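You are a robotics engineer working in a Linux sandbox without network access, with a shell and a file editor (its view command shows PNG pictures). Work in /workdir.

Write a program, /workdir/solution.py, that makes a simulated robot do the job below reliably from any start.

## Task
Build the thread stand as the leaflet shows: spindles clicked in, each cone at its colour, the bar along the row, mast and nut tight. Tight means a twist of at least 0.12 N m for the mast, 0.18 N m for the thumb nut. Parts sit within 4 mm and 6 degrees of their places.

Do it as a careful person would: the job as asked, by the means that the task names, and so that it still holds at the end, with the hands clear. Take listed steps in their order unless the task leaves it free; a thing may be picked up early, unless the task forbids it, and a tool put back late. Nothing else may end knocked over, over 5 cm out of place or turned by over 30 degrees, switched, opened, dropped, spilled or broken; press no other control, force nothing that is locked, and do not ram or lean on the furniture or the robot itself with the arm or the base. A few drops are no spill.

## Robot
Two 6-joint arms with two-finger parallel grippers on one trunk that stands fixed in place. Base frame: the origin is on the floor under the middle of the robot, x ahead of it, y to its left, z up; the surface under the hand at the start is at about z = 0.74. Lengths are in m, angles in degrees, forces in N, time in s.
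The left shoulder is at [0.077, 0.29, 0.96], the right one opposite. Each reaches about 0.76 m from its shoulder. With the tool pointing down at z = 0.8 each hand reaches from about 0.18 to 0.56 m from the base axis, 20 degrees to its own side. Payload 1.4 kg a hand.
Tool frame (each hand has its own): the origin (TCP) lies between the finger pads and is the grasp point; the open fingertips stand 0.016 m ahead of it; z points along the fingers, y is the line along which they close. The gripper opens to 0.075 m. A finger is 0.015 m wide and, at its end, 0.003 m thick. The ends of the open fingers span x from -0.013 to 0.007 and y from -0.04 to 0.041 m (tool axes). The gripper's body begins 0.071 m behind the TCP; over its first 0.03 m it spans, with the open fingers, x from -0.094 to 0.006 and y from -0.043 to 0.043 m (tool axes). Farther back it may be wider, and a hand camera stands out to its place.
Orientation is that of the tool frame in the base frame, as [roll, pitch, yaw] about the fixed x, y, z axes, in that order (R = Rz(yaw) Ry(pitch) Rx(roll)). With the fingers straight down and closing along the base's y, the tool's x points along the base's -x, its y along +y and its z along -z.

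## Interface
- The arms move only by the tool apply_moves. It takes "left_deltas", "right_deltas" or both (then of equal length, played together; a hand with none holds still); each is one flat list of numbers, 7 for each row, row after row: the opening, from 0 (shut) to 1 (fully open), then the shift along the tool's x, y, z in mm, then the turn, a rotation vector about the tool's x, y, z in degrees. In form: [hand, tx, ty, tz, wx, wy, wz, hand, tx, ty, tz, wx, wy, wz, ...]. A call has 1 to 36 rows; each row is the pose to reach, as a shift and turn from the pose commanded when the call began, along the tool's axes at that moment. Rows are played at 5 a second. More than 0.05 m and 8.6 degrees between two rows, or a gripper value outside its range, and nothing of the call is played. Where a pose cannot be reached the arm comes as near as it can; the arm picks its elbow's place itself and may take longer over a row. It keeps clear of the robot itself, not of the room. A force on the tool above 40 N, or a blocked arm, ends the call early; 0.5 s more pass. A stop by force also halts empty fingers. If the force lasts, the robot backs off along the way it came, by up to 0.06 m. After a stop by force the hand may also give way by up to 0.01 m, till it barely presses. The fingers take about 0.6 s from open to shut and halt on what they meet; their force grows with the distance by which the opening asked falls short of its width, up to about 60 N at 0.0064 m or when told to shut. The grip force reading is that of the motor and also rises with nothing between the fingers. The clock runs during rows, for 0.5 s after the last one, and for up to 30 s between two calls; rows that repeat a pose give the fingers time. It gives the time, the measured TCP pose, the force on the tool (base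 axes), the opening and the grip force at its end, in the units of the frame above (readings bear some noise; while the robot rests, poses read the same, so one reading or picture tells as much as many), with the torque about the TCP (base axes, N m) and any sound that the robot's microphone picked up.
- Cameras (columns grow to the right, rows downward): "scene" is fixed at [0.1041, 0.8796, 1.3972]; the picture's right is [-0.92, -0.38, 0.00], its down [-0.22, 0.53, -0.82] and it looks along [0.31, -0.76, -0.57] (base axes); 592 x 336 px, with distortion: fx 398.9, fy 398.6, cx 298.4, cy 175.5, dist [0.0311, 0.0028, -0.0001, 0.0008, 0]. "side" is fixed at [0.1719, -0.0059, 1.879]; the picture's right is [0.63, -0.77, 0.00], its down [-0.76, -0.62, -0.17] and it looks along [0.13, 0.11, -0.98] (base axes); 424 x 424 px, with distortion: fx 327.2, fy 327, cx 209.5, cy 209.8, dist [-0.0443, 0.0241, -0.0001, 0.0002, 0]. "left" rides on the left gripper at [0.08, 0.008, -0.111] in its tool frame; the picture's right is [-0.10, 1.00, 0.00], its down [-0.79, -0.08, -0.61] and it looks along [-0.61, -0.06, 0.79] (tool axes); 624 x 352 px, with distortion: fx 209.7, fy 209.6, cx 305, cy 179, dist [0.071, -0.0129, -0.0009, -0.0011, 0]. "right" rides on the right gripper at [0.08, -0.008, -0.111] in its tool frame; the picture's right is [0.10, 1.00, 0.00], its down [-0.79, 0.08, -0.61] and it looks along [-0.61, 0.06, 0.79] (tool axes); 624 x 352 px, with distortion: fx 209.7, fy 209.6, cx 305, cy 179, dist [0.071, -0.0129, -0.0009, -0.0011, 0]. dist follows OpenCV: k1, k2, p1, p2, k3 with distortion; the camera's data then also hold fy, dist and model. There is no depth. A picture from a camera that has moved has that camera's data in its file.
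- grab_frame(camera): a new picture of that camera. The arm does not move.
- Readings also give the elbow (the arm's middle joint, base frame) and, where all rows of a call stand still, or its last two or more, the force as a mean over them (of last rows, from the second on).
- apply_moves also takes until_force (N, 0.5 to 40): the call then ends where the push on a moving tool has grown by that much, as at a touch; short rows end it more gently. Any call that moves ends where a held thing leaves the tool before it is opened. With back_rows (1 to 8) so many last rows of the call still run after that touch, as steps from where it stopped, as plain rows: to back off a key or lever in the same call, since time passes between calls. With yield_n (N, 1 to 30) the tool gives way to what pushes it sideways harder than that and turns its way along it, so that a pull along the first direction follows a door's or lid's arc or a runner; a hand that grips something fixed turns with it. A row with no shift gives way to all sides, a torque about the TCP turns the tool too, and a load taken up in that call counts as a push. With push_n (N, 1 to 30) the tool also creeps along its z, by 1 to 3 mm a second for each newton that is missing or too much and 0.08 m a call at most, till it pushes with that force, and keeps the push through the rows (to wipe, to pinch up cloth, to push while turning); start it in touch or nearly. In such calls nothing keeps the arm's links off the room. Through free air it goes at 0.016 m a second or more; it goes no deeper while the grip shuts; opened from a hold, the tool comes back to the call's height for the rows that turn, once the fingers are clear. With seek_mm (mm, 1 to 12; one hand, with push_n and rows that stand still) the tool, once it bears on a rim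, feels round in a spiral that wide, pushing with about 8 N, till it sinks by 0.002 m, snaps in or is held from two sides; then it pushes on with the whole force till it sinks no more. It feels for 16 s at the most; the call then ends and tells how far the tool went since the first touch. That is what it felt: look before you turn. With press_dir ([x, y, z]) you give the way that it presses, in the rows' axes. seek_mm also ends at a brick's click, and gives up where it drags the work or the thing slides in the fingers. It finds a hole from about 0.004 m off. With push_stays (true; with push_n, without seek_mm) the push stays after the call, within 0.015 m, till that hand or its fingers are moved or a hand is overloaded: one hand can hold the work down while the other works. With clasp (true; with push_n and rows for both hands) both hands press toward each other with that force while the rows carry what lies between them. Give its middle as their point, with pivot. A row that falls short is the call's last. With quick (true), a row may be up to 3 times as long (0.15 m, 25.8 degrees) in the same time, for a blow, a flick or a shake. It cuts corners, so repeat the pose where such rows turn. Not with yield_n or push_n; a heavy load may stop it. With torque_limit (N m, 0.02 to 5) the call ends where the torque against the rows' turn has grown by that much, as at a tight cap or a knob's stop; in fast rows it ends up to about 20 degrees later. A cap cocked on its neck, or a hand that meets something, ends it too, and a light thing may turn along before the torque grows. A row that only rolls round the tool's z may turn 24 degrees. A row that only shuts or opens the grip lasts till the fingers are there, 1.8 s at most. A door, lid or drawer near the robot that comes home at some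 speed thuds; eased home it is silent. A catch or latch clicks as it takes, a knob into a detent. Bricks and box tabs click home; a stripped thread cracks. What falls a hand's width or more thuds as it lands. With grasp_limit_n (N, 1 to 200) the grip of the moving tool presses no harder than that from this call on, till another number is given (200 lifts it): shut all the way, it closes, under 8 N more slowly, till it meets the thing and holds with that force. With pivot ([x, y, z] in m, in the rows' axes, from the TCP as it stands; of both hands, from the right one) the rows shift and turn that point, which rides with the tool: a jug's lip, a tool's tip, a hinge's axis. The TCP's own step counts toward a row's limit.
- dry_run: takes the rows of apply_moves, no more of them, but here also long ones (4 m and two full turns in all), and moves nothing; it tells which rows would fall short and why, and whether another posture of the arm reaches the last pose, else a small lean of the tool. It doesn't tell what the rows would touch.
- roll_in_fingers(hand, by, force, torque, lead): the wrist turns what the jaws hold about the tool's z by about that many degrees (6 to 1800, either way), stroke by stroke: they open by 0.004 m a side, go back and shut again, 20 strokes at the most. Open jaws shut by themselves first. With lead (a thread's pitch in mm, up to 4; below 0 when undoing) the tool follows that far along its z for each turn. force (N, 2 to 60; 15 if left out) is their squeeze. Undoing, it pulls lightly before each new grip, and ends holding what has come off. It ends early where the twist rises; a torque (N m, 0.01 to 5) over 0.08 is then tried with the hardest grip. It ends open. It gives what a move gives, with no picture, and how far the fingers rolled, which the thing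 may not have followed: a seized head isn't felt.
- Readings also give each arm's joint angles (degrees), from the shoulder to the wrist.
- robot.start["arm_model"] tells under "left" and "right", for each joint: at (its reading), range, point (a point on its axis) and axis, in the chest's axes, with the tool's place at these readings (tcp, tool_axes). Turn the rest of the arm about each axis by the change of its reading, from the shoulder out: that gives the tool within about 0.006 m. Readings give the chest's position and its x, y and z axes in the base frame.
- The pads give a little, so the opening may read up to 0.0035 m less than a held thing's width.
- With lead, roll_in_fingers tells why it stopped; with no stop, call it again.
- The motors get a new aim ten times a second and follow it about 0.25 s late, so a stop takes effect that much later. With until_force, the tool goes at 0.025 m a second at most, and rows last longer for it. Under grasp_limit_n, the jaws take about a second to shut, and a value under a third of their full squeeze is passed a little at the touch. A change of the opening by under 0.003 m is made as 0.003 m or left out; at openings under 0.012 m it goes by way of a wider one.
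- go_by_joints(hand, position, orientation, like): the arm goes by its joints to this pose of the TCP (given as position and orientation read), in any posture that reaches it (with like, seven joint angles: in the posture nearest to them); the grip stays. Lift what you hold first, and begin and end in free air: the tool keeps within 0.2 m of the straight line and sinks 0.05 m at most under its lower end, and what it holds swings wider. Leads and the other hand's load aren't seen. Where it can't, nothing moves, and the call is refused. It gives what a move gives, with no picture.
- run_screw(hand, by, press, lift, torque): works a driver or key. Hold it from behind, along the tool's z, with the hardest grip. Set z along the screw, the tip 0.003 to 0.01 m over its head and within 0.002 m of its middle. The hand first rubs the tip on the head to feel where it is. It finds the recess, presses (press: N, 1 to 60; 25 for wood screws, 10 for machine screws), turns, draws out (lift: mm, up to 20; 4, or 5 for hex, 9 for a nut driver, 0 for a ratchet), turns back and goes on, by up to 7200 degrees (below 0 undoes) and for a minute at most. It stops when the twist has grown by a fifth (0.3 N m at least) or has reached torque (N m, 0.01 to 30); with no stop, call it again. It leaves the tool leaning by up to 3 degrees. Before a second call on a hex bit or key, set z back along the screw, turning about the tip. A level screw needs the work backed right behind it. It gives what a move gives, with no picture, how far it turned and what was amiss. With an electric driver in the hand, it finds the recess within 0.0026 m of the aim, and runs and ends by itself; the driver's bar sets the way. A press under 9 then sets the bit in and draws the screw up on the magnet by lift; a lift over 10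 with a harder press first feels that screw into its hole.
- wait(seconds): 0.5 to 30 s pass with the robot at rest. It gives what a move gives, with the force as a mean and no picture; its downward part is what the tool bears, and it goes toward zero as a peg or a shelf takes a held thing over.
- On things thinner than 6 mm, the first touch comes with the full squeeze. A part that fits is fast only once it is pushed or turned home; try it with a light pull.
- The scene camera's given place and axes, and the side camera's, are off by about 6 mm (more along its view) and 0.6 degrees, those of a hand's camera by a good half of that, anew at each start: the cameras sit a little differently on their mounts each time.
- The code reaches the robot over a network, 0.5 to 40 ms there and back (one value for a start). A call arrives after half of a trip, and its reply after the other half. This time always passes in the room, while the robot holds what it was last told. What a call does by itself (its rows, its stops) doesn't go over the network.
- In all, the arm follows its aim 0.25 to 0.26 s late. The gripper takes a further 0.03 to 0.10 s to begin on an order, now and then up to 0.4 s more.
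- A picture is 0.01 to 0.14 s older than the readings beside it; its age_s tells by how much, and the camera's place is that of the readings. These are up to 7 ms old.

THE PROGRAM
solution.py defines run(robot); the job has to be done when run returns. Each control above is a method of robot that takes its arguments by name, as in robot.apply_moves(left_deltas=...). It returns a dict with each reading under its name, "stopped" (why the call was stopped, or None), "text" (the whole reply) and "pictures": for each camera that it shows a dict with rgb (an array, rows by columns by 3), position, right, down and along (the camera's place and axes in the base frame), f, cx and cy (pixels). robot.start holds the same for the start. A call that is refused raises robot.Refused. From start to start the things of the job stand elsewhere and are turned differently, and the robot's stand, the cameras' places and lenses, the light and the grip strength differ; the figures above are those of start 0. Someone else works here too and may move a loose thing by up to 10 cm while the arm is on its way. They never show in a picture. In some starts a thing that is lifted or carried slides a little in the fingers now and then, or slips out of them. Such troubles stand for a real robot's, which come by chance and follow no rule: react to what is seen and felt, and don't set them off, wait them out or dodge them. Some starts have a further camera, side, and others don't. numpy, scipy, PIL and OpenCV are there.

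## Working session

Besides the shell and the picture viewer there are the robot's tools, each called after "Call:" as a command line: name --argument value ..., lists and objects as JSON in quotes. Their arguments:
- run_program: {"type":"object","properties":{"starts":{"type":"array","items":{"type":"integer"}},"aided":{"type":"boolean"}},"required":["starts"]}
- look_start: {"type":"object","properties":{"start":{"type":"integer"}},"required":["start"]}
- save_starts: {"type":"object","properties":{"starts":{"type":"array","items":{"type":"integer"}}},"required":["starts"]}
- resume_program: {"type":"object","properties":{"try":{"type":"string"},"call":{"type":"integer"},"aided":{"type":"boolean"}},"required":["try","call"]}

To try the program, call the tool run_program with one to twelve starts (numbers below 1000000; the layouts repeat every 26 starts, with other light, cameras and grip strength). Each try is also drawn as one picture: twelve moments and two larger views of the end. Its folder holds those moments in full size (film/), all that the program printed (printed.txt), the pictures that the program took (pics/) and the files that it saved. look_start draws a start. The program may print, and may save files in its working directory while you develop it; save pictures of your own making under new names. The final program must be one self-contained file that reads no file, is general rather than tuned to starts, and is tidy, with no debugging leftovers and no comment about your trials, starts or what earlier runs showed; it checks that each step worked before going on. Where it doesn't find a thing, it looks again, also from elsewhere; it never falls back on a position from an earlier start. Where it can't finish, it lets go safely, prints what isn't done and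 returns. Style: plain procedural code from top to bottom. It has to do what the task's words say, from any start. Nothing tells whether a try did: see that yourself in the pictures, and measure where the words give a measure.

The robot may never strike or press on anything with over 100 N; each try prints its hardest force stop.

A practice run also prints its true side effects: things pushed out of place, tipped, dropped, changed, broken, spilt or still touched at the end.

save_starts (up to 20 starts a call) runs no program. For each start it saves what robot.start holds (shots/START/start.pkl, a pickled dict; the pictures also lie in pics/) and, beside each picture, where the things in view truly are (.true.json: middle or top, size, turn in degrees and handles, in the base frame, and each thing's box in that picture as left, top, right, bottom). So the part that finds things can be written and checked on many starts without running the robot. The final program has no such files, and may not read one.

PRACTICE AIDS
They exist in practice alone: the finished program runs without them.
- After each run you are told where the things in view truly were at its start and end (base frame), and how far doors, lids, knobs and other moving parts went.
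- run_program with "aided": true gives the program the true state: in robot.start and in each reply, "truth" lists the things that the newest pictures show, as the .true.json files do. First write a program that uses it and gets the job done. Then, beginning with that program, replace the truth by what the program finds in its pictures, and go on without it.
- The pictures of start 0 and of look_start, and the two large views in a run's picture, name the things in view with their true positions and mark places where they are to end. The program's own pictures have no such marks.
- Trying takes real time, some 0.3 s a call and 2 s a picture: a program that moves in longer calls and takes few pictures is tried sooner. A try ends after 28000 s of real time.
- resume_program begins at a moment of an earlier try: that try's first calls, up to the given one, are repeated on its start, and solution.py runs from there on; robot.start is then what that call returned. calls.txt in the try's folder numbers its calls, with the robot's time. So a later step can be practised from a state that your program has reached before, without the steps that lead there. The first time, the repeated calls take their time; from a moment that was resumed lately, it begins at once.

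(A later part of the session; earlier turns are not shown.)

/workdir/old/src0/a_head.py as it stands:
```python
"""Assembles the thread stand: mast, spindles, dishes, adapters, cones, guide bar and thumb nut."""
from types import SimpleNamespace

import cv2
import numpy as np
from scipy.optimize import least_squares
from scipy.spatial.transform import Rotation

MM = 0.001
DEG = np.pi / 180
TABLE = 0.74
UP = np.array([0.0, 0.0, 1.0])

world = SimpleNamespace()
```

Call:
run_program --starts '[1,2,3,8,11,12,13,14,15,19,21,23]'

```text
start 1: the program ran to its end; ended at 2625 s after 1169 calls; force stops 0; side effects: none; picture: runs/046_start1/film.png
truly, at the start (base frame, m): thread stand base middle [0.42, 0.034, 0.755], turned -95.0 degrees; cone dish middle [0.612, -0.39, 0.747], turned -3.0 degrees; cone adapter middle [0.49, 0.332, 0.761], turned 42.0 degrees; yellow thread cone middle [0.413, 0.294, 0.796], turned -100.0 degrees; cone dish middle [0.452, -0.289, 0.747], turned 85.0 degrees; cone adapter middle [0.559, 0.234, 0.761], turned 79.0 degrees; orange thread cone middle [0.3, 0.273, 0.796], turned -170.0 degrees; cone dish middle [0.292, -0.207, 0.747], turned -73.0 degrees; cone adapter middle [0.571, 0.159, 0.761], turned -15.0 degrees; teal thread cone middle [0.453, 0.437, 0.796], turned -162.0 degrees; cone dish middle [0.296, -0.322, 0.747], turned -163.0 degrees; cone adapter middle [0.537, -0.014, 0.761], turned -90.0 degrees; purple thread cone middle [0.317, 0.444, 0.796], turned -152.0 degrees; thread guide bar middle [0.294, 0.025, 0.758], turned -78.0 degrees; spindle middle [0.545, -0.088, 0.799], turned -88.0 degrees; spindle middle [0.547, -0.133, 0.799], turned -88.0 degrees
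truly, at the end (base frame, m): thread stand base middle [0.42, 0.034, 0.755], turned -95.0 degrees; cone dish middle [0.42, -0.022, 0.781], turned 76.0 degrees; cone adapter middle [0.438, 0.174, 0.809], turned 28.0 degrees; yellow thread cone middle [0.437, 0.175, 0.833], turned -138.0 degrees; cone dish middle [0.438, 0.174, 0.781], turned 135.0 degrees; orange thread cone middle [0.429, 0.09, 0.833], turned 179.0 degrees; cone dish middle [0.43, 0.09, 0.781], turned -79.0 degrees; cone adapter middle [0.413, -0.105, 0.809], turned -27.0 degrees; teal thread cone middle [0.418, -0.023, 0.833], turned -162.0 degrees; cone dish middle [0.413, -0.106, 0.781], turned -76.0 degrees; cone adapter middle [0.42, -0.022, 0.809], turned -93.0 degrees; purple thread cone middle [0.411, -0.105, 0.833], turned 102.0 degrees; thread guide bar middle [0.425, 0.034, 0.974], turned -95.0 degrees; spindle middle [0.43, 0.09, 0.806], turned -128.0 degrees; spindle middle [0.413, -0.105, 0.806], turned -122.0 degrees; spindle middle [0.438, 0.173, 0.806], turned -50.0 degrees

start 2: the program ran to its end; ended at 2363 s after 1109 calls; force stops 0; side effects: none; picture: runs/046_start2/film.png
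truly, at the start (base frame, m): thread stand base middle [0.413, 0.072, 0.755], turned -90.0 degrees; cone dish middle [0.711, -0.237, 0.747], turned 98.0 degrees; cone adapter middle [0.521, 0.217, 0.761], turned -155.0 degrees; yellow thread cone middle [0.269, 0.219, 0.796], turned -99.0 degrees; cone dish middle [0.304, -0.27, 0.747], turned -174.0 degrees; cone adapter middle [0.578, 0.339, 0.761], turned 180.0 degrees; orange thread cone middle [0.395, 0.371, 0.796], turned -19.0 degrees; cone dish middle [0.395, -0.182, 0.747], turned -173.0 degrees; cone adapter middle [0.54, 0.136, 0.761], turned 98.0 degrees; teal thread cone middle [0.533, 0.526, 0.796], turned 35.0 degrees; cone dish middle [0.536, -0.361, 0.747], turned 123.0 degrees; cone adapter middle [0.612, -0.254, 0.761], turned -175.0 degrees; purple thread cone middle [0.387, 0.562, 0.796], turned -146.0 degrees; thread guide bar middle [0.268, -0.011, 0.758], turned -91.0 degrees; spindle middle [0.525, 0.035, 0.799], turned -80.0 degrees; spindle middle [0.533, -0.01, 0.799], turned -80.0 degrees
truly, at the end (base frame, m): thread stand base middle [0.413, 0.072, 0.755], turned -90.0 degrees; cone dish middle [0.417, 0.015, 0.781], turned 132.0 degrees; cone adapter middle [0.419, 0.212, 0.809], turned -149.0 degrees; yellow thread cone middle [0.269, 0.219, 0.796], turned -99.0 degrees; cone dish middle [0.418, 0.128, 0.781], turned 171.0 degrees; cone adapter middle [0.5, 0.089, 0.755], turned 6.0 degrees; orange thread cone middle [0.395, 0.371, 0.796], turned -19.0 degrees; cone dish middle [0.419, 0.211, 0.781], turned -137.0 degrees; cone adapter middle [0.417, -0.069, 0.809], turned 100.0 degrees; teal thread cone middle [0.533, 0.526, 0.796], turned 35.0 degrees; cone dish middle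 [0.417, -0.069, 0.781], turned 174.0 degrees; cone adapter middle [0.417, 0.015, 0.809], turned -108.0 degrees; purple thread cone middle [0.387, 0.562, 0.796], turned -146.0 degrees; thread guide bar middle [0.268, -0.011, 0.758], turned -91.0 degrees; spindle middle [0.418, 0.128, 0.806], turned -96.0 degrees; spindle middle [0.419, 0.212, 0.806], turned -80.0 degrees

start 3: the program ran to its end; ended at 2589 s after 1225 calls; force stops 0; side effects: none; picture: runs/046_start3/film.png
truly, at the start (base frame, m): thread stand base middle [0.354, 0.019, 0.755], turned -89.0 degrees; cone dish middle [0.225, -0.225, 0.747], turned -151.0 degrees; cone adapter middle [0.481, 0.11, 0.761], turned -133.0 degrees; yellow thread cone middle [0.328, 0.272, 0.796], turned -94.0 degrees; cone dish middle [0.295, -0.4, 0.747], turned -11.0 degrees; cone adapter middle [0.567, 0.169, 0.761], turned -53.0 degrees; orange thread cone middle [0.357, 0.362, 0.796], turned 129.0 degrees; cone dish middle [0.345, -0.289, 0.747], turned 31.0 degrees; cone adapter middle [0.502, 0.181, 0.761], turned -134.0 degrees; teal thread cone middle [0.424, 0.469, 0.796], turned 14.0 degrees; cone dish middle [0.488, -0.311, 0.747], turned 9.0 degrees; cone adapter middle [0.585, 0.261, 0.761], turned -145.0 degrees; purple thread cone middle [0.22, 0.392, 0.796], turned 20.0 degrees; thread guide bar middle [0.246, 0.036, 0.758], turned -94.0 degrees; spindle middle [0.507, 0.014, 0.799], turned -95.0 degrees; spindle middle [0.503, -0.031, 0.799], turned -95.0 degrees
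truly, at the end (base frame, m): thread stand base middle [0.354, 0.019, 0.755], turned -89.0 degrees; cone dish middle [0.359, 0.076, 0.781], turned 47.0 degrees; yellow thread cone middle [0.355, 0.161, 0.833], turned -134.0 degrees; cone dish middle [0.361, -0.12, 0.781], turned 66.0 degrees; cone adapter middle [0.361, -0.12, 0.809], turned -93.0 degrees; orange thread cone middle [0.357, 0.076, 0.833], turned 18.0 degrees; cone dish middle [0.357, 0.16, 0.781], turned 75.0 degrees; cone adapter middle [0.357, 0.16, 0.809], turned -145.0 degrees; teal thread cone middle [0.358, -0.036, 0.833], turned -61.0 degrees; cone dish middle [0.359, -0.036, 0.781], turned 87.0 degrees; cone adapter middle [0.358, 0.076, 0.809], turned 151.0 degrees; purple thread cone middle [0.22, 0.392, 0.796], turned 20.0 degrees; thread guide bar middle [0.246, 0.036, 0.758], turned -94.0 degrees; spindle middle [0.358, 0.075, 0.806], turned -119.0 degrees; spindle middle [0.357, 0.159, 0.806], turned -84.0 degrees; spindle middle [0.36, -0.12, 0.806], turned -119.0 degrees

start 8: the program ran to its end; ended at 2557 s after 1134 calls; force stops 0; side effects: none; picture: runs/046_start8/film.png
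truly, at the start (base frame, m): thread stand base middle [0.354, -0.039, 0.755], turned -95.0 degrees; cone dish middle [0.231, -0.25, 0.747], turned 9.0 degrees; cone adapter middle [0.486, 0.102, 0.761], turned -32.0 degrees; yellow thread cone middle [0.368, 0.233, 0.796], turned 61.0 degrees; cone dish middle [0.274, -0.443, 0.747], turned 176.0 degrees; cone adapter middle [0.282, 0.236, 0.761], turned 16.0 degrees; orange thread cone middle [0.194, 0.223, 0.796], turned 41.0 degrees; cone dish middle [0.431, -0.499, 0.747], turned 78.0 degrees; cone adapter middle [0.578, 0.14, 0.761], turned -154.0 degrees; teal thread cone middle [0.469, 0.42, 0.796], turned 129.0 degrees; cone dish middle [0.448, -0.355, 0.747], turned -173.0 degrees; cone adapter middle [0.353, 0.31, 0.761], turned 8.0 degrees; purple thread cone middle [0.219, 0.381, 0.796], turned -11.0 degrees; thread guide bar middle [0.219, -0.017, 0.758], turned -99.0 degrees; spindle middle [0.503, -0.095, 0.799], turned -100.0 degrees; spindle middle [0.495, -0.139, 0.799], turned -100.0 degrees
truly, at the end (base frame, m): thread stand base middle [0.354, -0.039, 0.755], turned -95.0 degrees; cone dish middle [0.364, 0.017, 0.781], turned 20.0 degrees; cone adapter middle [0.347, -0.179, 0.809], turned -63.0 degrees; yellow thread cone middle [0.368, 0.102, 0.833], turned 31.0 degrees; cone dish middle [0.347, -0.179, 0.781], turned -106.0 degrees; cone adapter middle [0.354, -0.095, 0.809], turned -15.0 degrees; orange thread cone middle [0.362, 0.017, 0.833], turned 107.0 degrees; cone dish middle [0.355, -0.095, 0.781], turned 174.0 degrees; cone adapter middle [0.363, 0.017, 0.809], turned 148.0 degrees; teal thread cone middle [0.353, -0.095, 0.833], turned 130.0 degrees; cone dish middle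 [0.37, 0.1, 0.781], turned -119.0 degrees; cone adapter middle [0.37, 0.1, 0.809], turned -98.0 degrees; purple thread cone middle [0.219, 0.381, 0.796], turned -11.0 degrees; thread guide bar middle [0.48, 0.251, 0.744], turned -45.0 degrees; spindle middle [0.363, 0.016, 0.806], turned -134.0 degrees; spindle middle [0.347, -0.179, 0.806], turned -141.0 degrees

start 11: the program ran to its end; ended at 2525 s after 1186 calls; force stops 0; side effects: none; picture: runs/046_start11/film.png
truly, at the start (base frame, m): thread stand base middle [0.389, -0.042, 0.755], turned -94.0 degrees; cone dish middle [0.261, -0.256, 0.747], turned -92.0 degrees; cone adapter middle [0.517, 0.053, 0.761], turned 139.0 degrees; yellow thread cone middle [0.429, 0.235, 0.796], turned -83.0 degrees; cone dish middle [0.322, -0.416, 0.747], turned -171.0 degrees; cone adapter middle [0.599, -0.159, 0.761], turned 135.0 degrees; orange thread cone middle [0.273, 0.207, 0.796], turned -29.0 degrees; cone dish middle [0.401, -0.307, 0.747], turned 53.0 degrees; cone adapter middle [0.489, 0.147, 0.761], turned 122.0 degrees; teal thread cone middle [0.459, 0.336, 0.796], turned 39.0 degrees; cone dish middle [0.444, -0.416, 0.747], turned -21.0 degrees; cone adapter middle [0.592, 0.028, 0.761], turned -20.0 degrees; purple thread cone middle [0.313, 0.36, 0.796], turned -7.0 degrees; thread guide bar middle [0.278, -0.042, 0.758], turned -89.0 degrees; spindle middle [0.521, -0.062, 0.799], turned -92.0 degrees; spindle middle [0.519, -0.107, 0.799], turned -92.0 degrees
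truly, at the end (base frame, m): thread stand base middle [0.389, -0.042, 0.755], turned -94.0 degrees; cone dish middle [0.397, 0.013, 0.781], turned -93.0 degrees; cone adapter middle [0.397, 0.014, 0.809], turned 118.0 degrees; yellow thread cone middle [0.405, 0.098, 0.833], turned -109.0 degrees; cone dish middle [0.385, -0.182, 0.781], turned -127.0 degrees; cone adapter middle [0.391, -0.098, 0.809], turned -162.0 degrees; orange thread cone middle [0.396, 0.015, 0.833], turned -27.0 degrees; cone dish middle [0.403, 0.098, 0.781], turned 103.0 degrees; cone adapter middle [0.403, 0.098, 0.809], turned 133.0 degrees; teal thread cone middle [0.392, -0.098, 0.833], turned 87.0 degrees; cone dish middle [0.391, -0.098, 0.781], turned 54.0 degrees; cone adapter middle [0.385, -0.182, 0.809], turned -47.0 degrees; purple thread cone middle [0.386, -0.183, 0.833], turned -138.0 degrees; thread guide bar middle [0.394, -0.043, 0.974], turned -94.0 degrees; spindle middle [0.385, -0.182, 0.806], turned -97.0 degrees; spindle middle [0.403, 0.097, 0.806], turned -100.0 degrees

start 12: the program ran to its end; ended at 1473 s after 637 calls; force stops 0; side effects: none; picture: runs/046_start12/film.png
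truly, at the start (base frame, m): thread stand base middle [0.345, -0.034, 0.755], turned -89.0 degrees; cone dish middle [0.189, -0.278, 0.747], turned -27.0 degrees; cone adapter middle [0.452, 0.155, 0.761], turned -1.0 degrees; yellow thread cone middle [0.426, 0.233, 0.796], turned 171.0 degrees; cone dish middle [0.369, -0.462, 0.747], turned -168.0 degrees; cone adapter middle [0.54, 0.137, 0.761], turned 175.0 degrees; orange thread cone middle [0.244, 0.239, 0.796], turned -178.0 degrees; cone dish middle [0.261, -0.447, 0.747], turned -62.0 degrees; cone adapter middle [0.464, 0.096, 0.761], turned 138.0 degrees; teal thread cone middle [0.478, 0.354, 0.796], turned -56.0 degrees; cone dish middle [0.452, -0.37, 0.747], turned -83.0 degrees; cone adapter middle [0.453, -0.005, 0.761], turned 132.0 degrees; purple thread cone middle [0.333, 0.333, 0.796], turned -137.0 degrees; thread guide bar middle [0.209, -0.021, 0.758], turned -96.0 degrees; spindle middle [0.491, -0.11, 0.799], turned -86.0 degrees; spindle middle [0.494, -0.155, 0.799], turned -86.0 degrees
truly, at the end (base frame, m): thread stand base middle [0.345, -0.034, 0.755], turned -89.0 degrees; cone dish middle [0.19, -0.278, 0.747], turned -27.0 degrees; cone adapter middle [0.452, 0.155, 0.761], turned -1.0 degrees; yellow thread cone middle [0.426, 0.233, 0.796], turned 171.0 degrees; cone dish middle [0.369, -0.462, 0.747], turned -168.0 degrees; cone adapter middle [0.54, 0.137, 0.761], turned 175.0 degrees; orange thread cone middle [0.244, 0.239, 0.796], turned -178.0 degrees; cone dish middle [0.261, -0.447, 0.747], turned -62.0 degrees; cone adapter middle [0.464, 0.096, 0.761], turned 138.0 degrees; teal thread cone middle [0.478, 0.354, 0.796], turned -56.0 degrees; cone dish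 middle [0.351, -0.09, 0.781], turned 6.0 degrees; cone adapter middle [0.453, -0.005, 0.761], turned 132.0 degrees; purple thread cone middle [0.333, 0.333, 0.796], turned -137.0 degrees; thread guide bar middle [0.209, -0.021, 0.758], turned -96.0 degrees; spindle middle [0.349, 0.022, 0.806], turned -116.0 degrees; spindle middle [0.352, -0.174, 0.806], turned -130.0 degrees

start 13: the program ran to its end; ended at 3099 s after 1473 calls; force stops 1, the hardest at 40 N; side effects: none; picture: runs/046_start13/film.png
truly, at the start (base frame, m): thread stand base middle [0.411, -0.032, 0.755], turned -92.0 degrees; cone dish middle [0.284, -0.28, 0.747], turned 86.0 degrees; cone adapter middle [0.523, 0.295, 0.761], turned -4.0 degrees; yellow thread cone middle [0.469, 0.204, 0.796], turned 100.0 degrees; cone dish middle [0.381, -0.39, 0.747], turned -171.0 degrees; cone adapter middle [0.601, 0.267, 0.761], turned 58.0 degrees; orange thread cone middle [0.34, 0.229, 0.796], turned 167.0 degrees; cone dish middle [0.289, -0.369, 0.747], turned 84.0 degrees; cone adapter middle [0.237, 0.189, 0.761], turned -99.0 degrees; teal thread cone middle [0.47, 0.4, 0.796], turned -72.0 degrees; cone dish middle [0.622, -0.45, 0.747], turned -17.0 degrees; cone adapter middle [0.603, 0.085, 0.761], turned 154.0 degrees; purple thread cone middle [0.323, 0.335, 0.796], turned -73.0 degrees; thread guide bar middle [0.304, -0.019, 0.758], turned -98.0 degrees; spindle middle [0.552, 0.001, 0.799], turned -75.0 degrees; spindle middle [0.563, -0.042, 0.799], turned -75.0 degrees
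truly, at the end (base frame, m): thread stand base middle [0.411, -0.032, 0.755], turned -92.0 degrees; cone dish middle [0.418, 0.024, 0.781], turned 79.0 degrees; cone adapter middle [0.419, 0.024, 0.809], turned -40.0 degrees; yellow thread cone middle [0.422, 0.109, 0.833], turned 57.0 degrees; cone dish middle [0.422, 0.108, 0.781], turned -75.0 degrees; cone adapter middle [0.422, 0.108, 0.809], turned 12.0 degrees; orange thread cone middle [0.417, 0.025, 0.833], turned 146.0 degrees; cone dish middle [0.41, -0.172, 0.781], turned 154.0 degrees; cone adapter middle [0.413, -0.088, 0.809], turned -176.0 degrees; teal thread cone middle [0.412, -0.089, 0.833], turned -45.0 degrees; cone dish middle [0.413, -0.088, 0.781], turned 70.0 degrees; cone adapter middle [0.41, -0.172, 0.809], turned 121.0 degrees; purple thread cone middle [0.41, -0.172, 0.833], turned -95.0 degrees; thread guide bar middle [0.416, -0.033, 0.974], turned -92.0 degrees; spindle middle [0.418, 0.024, 0.806], turned -111.0 degrees; spindle middle [0.422, 0.108, 0.806], turned -54.0 degrees

start 14: the program ran to its end; ended at 2809 s after 1302 calls; force stops 0; side effects: none; picture: runs/046_start14/film.png
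truly, at the start (base frame, m): thread stand base middle [0.453, -0.076, 0.755], turned -95.0 degrees; cone dish middle [0.317, -0.218, 0.747], turned 113.0 degrees; cone adapter middle [0.669, 0.312, 0.761], turned -58.0 degrees; yellow thread cone middle [0.514, 0.221, 0.796], turned -49.0 degrees; cone dish middle [0.286, -0.328, 0.747], turned 81.0 degrees; cone adapter middle [0.599, 0.058, 0.761], turned -174.0 degrees; orange thread cone middle [0.363, 0.216, 0.796], turned -107.0 degrees; cone dish middle [0.36, -0.417, 0.747], turned 87.0 degrees; cone adapter middle [0.567, 0.353, 0.761], turned 68.0 degrees; teal thread cone middle [0.444, 0.363, 0.796], turned 91.0 degrees; cone dish middle [0.464, -0.362, 0.747], turned 85.0 degrees; cone adapter middle [0.609, 0.295, 0.761], turned -167.0 degrees; purple thread cone middle [0.34, 0.376, 0.796], turned 32.0 degrees; thread guide bar middle [0.328, 0.0, 0.758], turned -99.0 degrees; spindle middle [0.629, -0.048, 0.799], turned -105.0 degrees; spindle middle [0.617, -0.091, 0.799], turned -105.0 degrees
truly, at the end (base frame, m): thread stand base middle [0.453, -0.076, 0.755], turned -95.0 degrees; cone dish middle [0.462, -0.02, 0.781], turned 97.0 degrees; cone adapter middle [0.446, -0.216, 0.809], turned -119.0 degrees; yellow thread cone middle [0.468, 0.064, 0.833], turned -79.0 degrees; cone dish middle [0.446, -0.216, 0.781], turned 163.0 degrees; cone adapter middle [0.462, -0.021, 0.809], turned 137.0 degrees; orange thread cone middle [0.462, -0.02, 0.833], turned -161.0 degrees; cone dish middle [0.469, 0.063, 0.781], turned 153.0 degrees; cone adapter middle [0.469, 0.064, 0.809], turned 31.0 degrees; teal thread cone middle [0.453, -0.131, 0.833], turned 33.0 degrees; cone dish middle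 [0.453, -0.132, 0.781], turned 158.0 degrees; cone adapter middle [0.453, -0.132, 0.809], turned 130.0 degrees; purple thread cone middle [0.445, -0.215, 0.833], turned -107.0 degrees; thread guide bar middle [0.458, -0.077, 0.974], turned -94.0 degrees; spindle middle [0.462, -0.02, 0.806], turned -124.0 degrees; spindle middle [0.469, 0.063, 0.806], turned -94.0 degrees

start 15: the program ran to its end; ended at 3434 s after 1703 calls; force stops 0; side effects: none; picture: runs/046_start15/film.png
truly, at the start (base frame, m): thread stand base middle [0.343, 0.098, 0.755], turned -89.0 degrees; cone dish middle [0.483, -0.376, 0.747], turned 5.0 degrees; cone adapter middle [0.354, 0.527, 0.761], turned 157.0 degrees; yellow thread cone middle [0.372, 0.332, 0.796], turned -90.0 degrees; cone dish middle [0.218, -0.311, 0.747], turned 76.0 degrees; cone adapter middle [0.424, 0.469, 0.761], turned 43.0 degrees; orange thread cone middle [0.307, 0.417, 0.796], turned -166.0 degrees; cone dish middle [0.299, -0.185, 0.747], turned -62.0 degrees; cone adapter middle [0.507, 0.245, 0.761], turned 173.0 degrees; teal thread cone middle [0.455, 0.31, 0.796], turned 90.0 degrees; cone dish middle [0.495, -0.234, 0.747], turned -110.0 degrees; cone adapter middle [0.491, 0.183, 0.761], turned -140.0 degrees; purple thread cone middle [0.248, 0.522, 0.796], turned -135.0 degrees; thread guide bar middle [0.208, 0.024, 0.758], turned -86.0 degrees; spindle middle [0.456, 0.113, 0.799], turned -87.0 degrees; spindle middle [0.459, 0.068, 0.799], turned -87.0 degrees
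truly, at the end (base frame, m): thread stand base middle [0.344, 0.098, 0.755], turned -90.0 degrees; cone dish middle [0.349, -0.042, 0.781], turned 64.0 degrees; cone adapter middle [0.349, -0.042, 0.809], turned 66.0 degrees; yellow thread cone middle [0.346, 0.239, 0.833], turned -140.0 degrees; cone dish middle [0.349, 0.042, 0.781], turned 2.0 degrees; cone adapter middle [0.347, 0.238, 0.809], turned 33.0 degrees; orange thread cone middle [0.347, 0.154, 0.833], turned 159.0 degrees; cone dish middle [0.348, 0.154, 0.781], turned -52.0 degrees; teal thread cone middle [0.348, 0.042, 0.833], turned 45.0 degrees; cone dish middle [0.348, 0.238, 0.781], turned -53.0 degrees; purple thread cone middle [0.349, -0.04, 0.833], turned 122.0 degrees; thread guide bar middle [0.348, 0.097, 0.974], turned -89.0 degrees; spindle middle [0.348, 0.154, 0.806], turned -130.0 degrees; spindle middle [0.348, 0.238, 0.806], turned -40.0 degrees; spindle middle [0.35, -0.042, 0.806], turned -84.0 degrees; spindle middle [0.349, 0.042, 0.806], turned -47.0 degrees

start 19: the program ran to its end; ended at 1182 s after 508 calls; force stops 0; side effects: none; picture: runs/046_start19/film.png
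truly, at the start (base frame, m): thread stand base middle [0.325, 0.146, 0.755], turned -90.0 degrees; cone dish middle [0.209, -0.323, 0.747], turned -9.0 degrees; cone adapter middle [0.531, 0.173, 0.761], turned -139.0 degrees; yellow thread cone middle [0.365, 0.396, 0.796], turned -71.0 degrees; cone dish middle [0.359, -0.243, 0.747], turned 96.0 degrees; cone adapter middle [0.487, 0.442, 0.761], turned 127.0 degrees; orange thread cone middle [0.217, 0.468, 0.796], turned 78.0 degrees; cone dish middle [0.512, -0.217, 0.747], turned -102.0 degrees; cone adapter middle [0.478, 0.312, 0.761], turned -145.0 degrees; teal thread cone middle [0.364, 0.548, 0.796], turned -168.0 degrees; cone dish middle [0.434, -0.048, 0.747], turned -99.0 degrees; cone adapter middle [0.468, 0.153, 0.761], turned -8.0 degrees; purple thread cone middle [0.263, 0.587, 0.796], turned 119.0 degrees; thread guide bar middle [0.211, 0.084, 0.758], turned -82.0 degrees; spindle middle [0.531, 0.047, 0.799], turned -93.0 degrees; spindle middle [0.529, 0.002, 0.799], turned -93.0 degrees
truly, at the end (base frame, m): thread stand base middle [0.325, 0.145, 0.755], turned -90.0 degrees; cone dish middle [0.209, -0.323, 0.747], turned -9.0 degrees; cone adapter middle [0.531, 0.173, 0.761], turned -139.0 degrees; yellow thread cone middle [0.365, 0.396, 0.796], turned -71.0 degrees; cone dish middle [0.359, -0.243, 0.747], turned 96.0 degrees; cone adapter middle [0.487, 0.442, 0.761], turned 127.0 degrees; orange thread cone middle [0.217, 0.468, 0.796], turned 78.0 degrees; cone dish middle [0.512, -0.217, 0.747], turned -102.0 degrees; cone adapter middle [0.479, 0.312, 0.761], turned -146.0 degrees; teal thread cone middle [0.364, 0.548, 0.796], turned -168.0 degrees; cone dish middle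 [0.434, -0.048, 0.747], turned -99.0 degrees; cone adapter middle [0.468, 0.153, 0.761], turned -8.0 degrees; purple thread cone middle [0.263, 0.587, 0.796], turned 119.0 degrees; thread guide bar middle [0.211, 0.084, 0.758], turned -82.0 degrees; spindle middle [0.331, 0.201, 0.806], turned -136.0 degrees; spindle middle [0.463, 0.291, 0.746], turned 16.0 degrees

start 21: the program ran to its end; ended at 2611 s after 1252 calls; force stops 0; side effects: ts cone1 on the floor; picture: runs/046_start21/film.png
truly, at the start (base frame, m): thread stand base middle [0.401, 0.153, 0.755], turned -96.0 degrees; cone dish middle [0.453, -0.231, 0.747], turned -113.0 degrees; cone adapter middle [0.526, 0.163, 0.761], turned 34.0 degrees; yellow thread cone middle [0.45, 0.411, 0.796], turned -92.0 degrees; cone dish middle [0.252, -0.14, 0.747], turned -110.0 degrees; cone adapter middle [0.566, 0.259, 0.761], turned 0.0 degrees; orange thread cone middle [0.265, 0.342, 0.796], turned -152.0 degrees; cone dish middle [0.385, -0.12, 0.747], turned -49.0 degrees; cone adapter middle [0.602, 0.47, 0.761], turned -71.0 degrees; teal thread cone middle [0.346, 0.553, 0.796], turned -87.0 degrees; cone dish middle [0.683, -0.184, 0.747], turned 150.0 degrees; cone adapter middle [0.551, 0.379, 0.761], turned 173.0 degrees; purple thread cone middle [0.264, 0.454, 0.796], turned 92.0 degrees; thread guide bar middle [0.268, 0.093, 0.758], turned -89.0 degrees; spindle middle [0.547, 0.086, 0.799], turned -87.0 degrees; spindle middle [0.55, 0.041, 0.799], turned -87.0 degrees
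truly, at the end (base frame, m): thread stand base middle [0.401, 0.153, 0.755], turned -96.0 degrees; cone dish middle [0.39, 0.013, 0.781], turned -78.0 degrees; cone adapter middle [0.4, 0.097, 0.809], turned 28.0 degrees; yellow thread cone middle [0.42, 0.291, 0.833], turned -110.0 degrees; cone dish middle [0.421, 0.291, 0.781], turned -24.0 degrees; cone adapter middle [0.421, 0.291, 0.809], turned 34.0 degrees; orange thread cone middle [0.156, 0.37, 0.028], turned -96.0 degrees; cone dish middle [0.412, 0.207, 0.781], turned -71.0 degrees; cone adapter middle [0.412, 0.208, 0.809], turned -144.0 degrees; teal thread cone middle [0.399, 0.098, 0.833], turned 171.0 degrees; cone dish middle [0.4, 0.097, 0.781], turned -151.0 degrees; cone adapter middle [0.39, 0.013, 0.809], turned 111.0 degrees; purple thread cone middle [0.389, 0.014, 0.833], turned -15.0 degrees; thread guide bar middle [0.273, 0.093, 0.758], turned -86.0 degrees; spindle middle [0.412, 0.208, 0.806], turned -127.0 degrees; spindle middle [0.421, 0.291, 0.806], turned -31.0 degrees

start 23: the program ran to its end; ended at 2588 s after 1188 calls; force stops 0; side effects: none; picture: runs/046_start23/film.png
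truly, at the start (base frame, m): thread stand base middle [0.426, 0.07, 0.755], turned -93.0 degrees; cone dish middle [0.313, -0.238, 0.747], turned 70.0 degrees; cone adapter middle [0.442, 0.524, 0.761], turned -147.0 degrees; yellow thread cone middle [0.367, 0.311, 0.796], turned 158.0 degrees; cone dish middle [0.275, -0.376, 0.747], turned 79.0 degrees; cone adapter middle [0.638, 0.316, 0.761], turned 139.0 degrees; orange thread cone middle [0.263, 0.253, 0.796], turned 41.0 degrees; cone dish middle [0.414, -0.164, 0.747], turned -95.0 degrees; cone adapter middle [0.606, 0.219, 0.761], turned 12.0 degrees; teal thread cone middle [0.383, 0.44, 0.796], turned -54.0 degrees; cone dish middle [0.426, -0.298, 0.747], turned -63.0 degrees; cone adapter middle [0.458, 0.322, 0.761], turned 51.0 degrees; purple thread cone middle [0.264, 0.423, 0.796], turned -45.0 degrees; thread guide bar middle [0.29, -0.002, 0.758], turned -106.0 degrees; spindle middle [0.572, 0.038, 0.799], turned -99.0 degrees; spindle middle [0.565, -0.006, 0.799], turned -99.0 degrees
truly, at the end (base frame, m): thread stand base middle [0.425, 0.07, 0.755], turned -93.0 degrees; cone dish middle [0.433, 0.125, 0.781], turned 50.0 degrees; cone adapter middle [0.437, 0.21, 0.809], turned 175.0 degrees; yellow thread cone middle [0.436, 0.211, 0.833], turned 112.0 degrees; cone dish middle [0.423, -0.07, 0.781], turned -178.0 degrees; cone adapter middle [0.433, 0.126, 0.809], turned 31.0 degrees; orange thread cone middle [0.432, 0.126, 0.833], turned 59.0 degrees; cone dish middle [0.437, 0.21, 0.781], turned -35.0 degrees; cone adapter middle [0.423, -0.07, 0.809], turned -21.0 degrees; teal thread cone middle [0.429, 0.013, 0.834], turned -136.0 degrees; cone dish middle [0.428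, 0.013, 0.781], turned 5.0 degrees; cone adapter middle [0.428, 0.014, 0.809], turned 24.0 degrees; purple thread cone middle [0.422, -0.069, 0.833], turned -85.0 degrees; thread guide bar middle [0.43, 0.07, 0.974], turned -93.0 degrees; spindle middle [0.433, 0.126, 0.806], turned -138.0 degrees; spindle middle [0.437, 0.209, 0.806], turned -61.0 degrees
```

```bash
cd /workdir; for s in 1 2 3 8 11 12 13 14 15 19 21 23; do echo "== $s"; grep "PRINT\|Trace\|Error\|thud\|crack\|JUMPS\|SET DOWN" runs/046_start$s/log.txt | sed 's/  */ /g; s/\[ /[/g' | cut -c1-150; done
```

```text
== 1
 308 733.4 POSE JUMPS 2 [0. -0. 0. -0. -0.03 -0. ] [0. -0. -0.01 -0. -0.02 -0. ] [2.65 1.54 1.84 -0.2 3.39 3.88 2.25 1.01 0.48]
 743 1648.9 PRINT setback: stopped in row 12 (left hand): the held thing left the tool; the commanded pose is now the measured one
1006 2213.2 PRINT setback: the nut is not seen in the fingers
1034 2286.5 !! heard: thud | stopped in row 27 (right hand): the held thing left the tool; the commanded pose is now the measured one
1035 2287.2 PRINT setback: stopped in row 27 (right hand): the held thing left the tool; the commanded pose is now the measured one
1066 2367.2 PRINT setback: the nut is not where it was
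1103 2458.1 PRINT setback: the nut is not where it was
1135 2536.5 PRINT setback: no nut is in sight
1169 2625.1 PRINT setback: the nut is not where it was
== 2
 697 1510.9 POSE JUMPS 4 [0. 0. 0. -0. 0.01 0. ] [0. -0. 0. -0. 0.32 0. ] [0.61 -4.36 -0.54 -1.55 -1.48 -1.45 11.85 10.62]
 803 1636.0 PRINT setback: the adapter cannot be lined up
 813 1661.9 POSE JUMPS 4 [0. 0. -0. -0. 0.02 0. ] [0. 0. -0. -0. 0.15 0. ] [0.13 -4.59 0.15 -0.27 -1.55 -0.8 1.46 -1.31]
 819 1668.7 POSE JUMPS 4 [-0. 0. 0. -0. 0.05 0. ] [-0. 0. -0. -0. 0.21 0. ] [-0.59 -5.61 -2.95 0.87 -2.57 -2.46 1.94 0.61]
 834 1689.4 PRINT setback: stopped in row 3 (left hand): the held thing left the tool; the commanded pose is now the measured one
 877 1808.5 POSE JUMPS 2 [0. 0. 0. 0. 0. 0.] [-0. 0. 0.03 0. -0.02 0. ] [-3.56 -5.56 -5.06 -7.09 -4.07 -4.58 -2.48 -5.74 -6.63 -6.51 -8.2 -6.34 -4.97]
 886 1838.0 POSE JUMPS 2 [0. 0. 0. 0. 0. 0.] [0. 0. 0.01 0. 0.01 0. ] [-4.53 -6.53 0.18 -1.32 -0.25 -0.85 -9.02 -9.17 -10.25 -9.38 -8.04 -5.52 -6.23]
 971 2020.8 PRINT setback: no adapter is in sight
1003 2095.1 PRINT setback: no adapter is in sight
1029 2160.7 PRINT setback: no adapter is in sight
1053 2219.5 PRINT setback: no adapter is in sight
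1081 2291.4 PRINT setback: no adapter is in sight
1109 2362.6 PRINT setback: no adapter is in sight
== 3
1029 2115.2 PRINT setback: the cone is not where it was
1067 2210.0 PRINT setback: the cone is not where it was
1104 2300.8 PRINT setback: the cone is not where it was
1142 2391.7 PRINT setback: the cone is not where it was
1185 2495.6 PRINT setback: the cone is not where it was
1225 2588.7 PRINT setback: the cone is not where it was
== 8
 796 1714.3 SET DOWN bar [480. 250. 740.]
 796 1714.3 PRINT setback: the left arm finds no free way
 825 1818.8 SET DOWN bar [480. 250. 740.]
 946 2100.7 PRINT setback: the cone is not where it was
 986 2199.6 PRINT setback: the cone is not where it was
1029 2299.7 PRINT setback: the cone is not where it was
1064 2383.9 PRINT setback: the cone is not where it was
1099 2471.0 PRINT setback: the cone is not where it was
1134 2557.3 PRINT setback: the cone is not where it was
== 11
1186 2525.0 PRINT the thread stand is built
== 12
 410 914.3 PRINT setback: the dish is not where it was
 453 1020.4 PRINT setback: the dish is not where it was
 500 1133.2 PRINT setback: the dish is not where it was
 550 1257.2 PRINT setback: the dish is not where it was
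 594 1365.8 PRINT setback: the dish is not where it was
 637 1472.6 PRINT setback: the dish is not where it was
== 13
 863 1899.9 PRINT setback: stopped in row 12 (left hand): the force on the tool passed its limit at 40 N (the readings are from after the stop); the c
1369 2856.9 PRINT setback: the nut does not get tight
1473 3098.8 PRINT the thread stand is built
== 14
 637 1328.2 PRINT setback: the adapter is not where it was
 813 1700.4 PRINT setback: no adapter is in sight
 856 1827.4 SET DOWN adapter [320. -250. 740.]
1302 2808.8 PRINT the thread stand is built
== 15
 266 615.2 PRINT setback: the spindle cannot be lined up
 362 799.9 POSE JUMPS 2 [0. 0. 0. 0. 0.02 -0. ] [-0. 0. -0. 0. -0.02 0. ] [8.57 7.58 9.04 2.8 3.55 1.5 3.15 3.22 2.53]
 483 1025.1 !! heard: thud | stopped in row 18 (left hand): the held thing left the tool; the commanded pose is now the measured one
 484 1025.8 PRINT setback: stopped in row 18 (left hand): the held thing left the tool; the commanded pose is now the measured one
 934 1973.4 SET DOWN bar [400. -200. 740.]
 956 2035.9 PRINT setback: stopped in row 11 (left hand): the held thing left the tool; the commanded pose is now the measured one
1137 2454.4 PRINT setback: stopped in row 6 (right hand): the held thing left the tool; the commanded pose is now the measured one
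1325 2765.5 PRINT setback: the nut cannot be lined up
1703 3434.1 PRINT the thread stand is built
== 19
 356 812.8 !! heard: thud | stopped in row 20 (left hand): the held thing left the tool; the commanded pose is now the measured one
 357 813.6 PRINT setback: stopped in row 20 (left hand): the held thing left the tool; the commanded pose is now the measured one
 395 895.5 PRINT setback: no spindle is in sight
 419 958.6 PRINT setback: no spindle is in sight
 447 1026.7 PRINT setback: no spindle is in sight
 473 1091.9 PRINT setback: no spindle is in sight
 508 1181.6 PRINT setback: no spindle is in sight
== 21
 950 1892.7 !! heard: thud | stopped in row 10 (left hand): the held thing left the tool; the commanded pose is now the measured one
 951 1893.4 PRINT setback: stopped in row 10 (left hand): the held thing left the tool; the commanded pose is now the measured one
 952 1894.8 !! heard: thud
1099 2224.5 PRINT setback: no cone is in sight
1129 2297.6 PRINT setback: no cone is in sight
1160 2379.8 PRINT setback: no cone is in sight
1189 2456.3 PRINT setback: no cone is in sight
1221 2534.8 PRINT setback: no cone is in sight
1252 2611.4 PRINT setback: no cone is in sight
== 23
 987 2143.8 POSE JUMPS 4 [0. 0. -0. 0. -0.01 0. ] [0. 0. -0. -0. 0.42 0. ] [-0.06 -0.12 0.04 -1.27 -3.13 -0.17 0.11 1.01]
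1013 2182.1 PRINT setback: the nut cannot be lined up
1188 2587.8 PRINT the thread stand is built
```

```bash
cd /workdir; ls; wc -l src/*; cat src/a_head.py
```

```text
an1.py
an2.py
an3.py
basefit.py
brief.sh
build.py
cal2.py
calfit.py
cam.py
carve.py
col1.py
crop.py
e1.py
e10.py
e11.py
e12.py
e13.py
e14.py
e15.py
e2.py
e3.py
e4.py
e5.py
e6.py
e7.py
e8.py
e9.py
fake.py
fing.pkl
fing.py
hull0.npy
hull1.npy
kin.py
lay.py
lg.sh
lib0.py
lib1.py
lint.py
meas.py
mk.py
models.pkl
mon.sh
mont.py
off.py
old
p1.py
p2.py
p3.py
p4.py
pics
plan.py
play.py
plot.py
rp.py
runs
shots
show.py
solution.py
src
start0
stiff.py
t1.py
t2.py
t3.py
t4.py
t5.py
t6.py
t7.py
t8.py
t9.py
t_s.py
t_survey.py
u1.py
u10.py
u11.py
u12.py
u13.py
u2.py
u3.py
u4.py
u5.py
u6.py
u7.py
u8.py
u9.py
v
w1.py
w2.py
w2_043_start16.pkl
w2_043_start19.pkl
w2a.txt
w2b.txt
w3.py
   30 src/a_head.py
  138 src/b_kin.py
  138 src/c_motion.py
  251 src/d_room.py
  258 src/e_sight.py
  140 src/f_find.py
  187 src/g_survey.py
  231 src/h_plan.py
  533 src/i_steps.py
  130 src/j_run.py
   55 src/x_dev.py
 2091 total
"""Builds the thread stand: mast, spindles, dishes, adapters, cones, guide bar and thumb nut.

The hand cameras survey the table and calibrate both arms on the base plate. Each part is then
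found by its outline, gripped, measured in the fingers, steered to its seat by sight and checked.
Lengths are in m and angles in rad, except in the tables of shapes, which are in mm.
"""
from types import SimpleNamespace

import cv2
import numpy as np
from scipy.optimize import linear_sum_assignment
from scipy.sparse.csgraph import dijkstra
from scipy.spatial import ConvexHull, cKDTree
from scipy.spatial.transform import Rotation

MM = 0.001
DEG = np.pi / 180
TABLE = 0.74
WIDEST = 0.075
UP = np.array([0.0, 0.0, 1.0])

world = SimpleNamespace()


class Setback(Exception):
    """A step did not go as planned, and things may not be where they were."""


class Miss(Setback):
    """A part did not go onto its seat; it is still in the fingers."""
```

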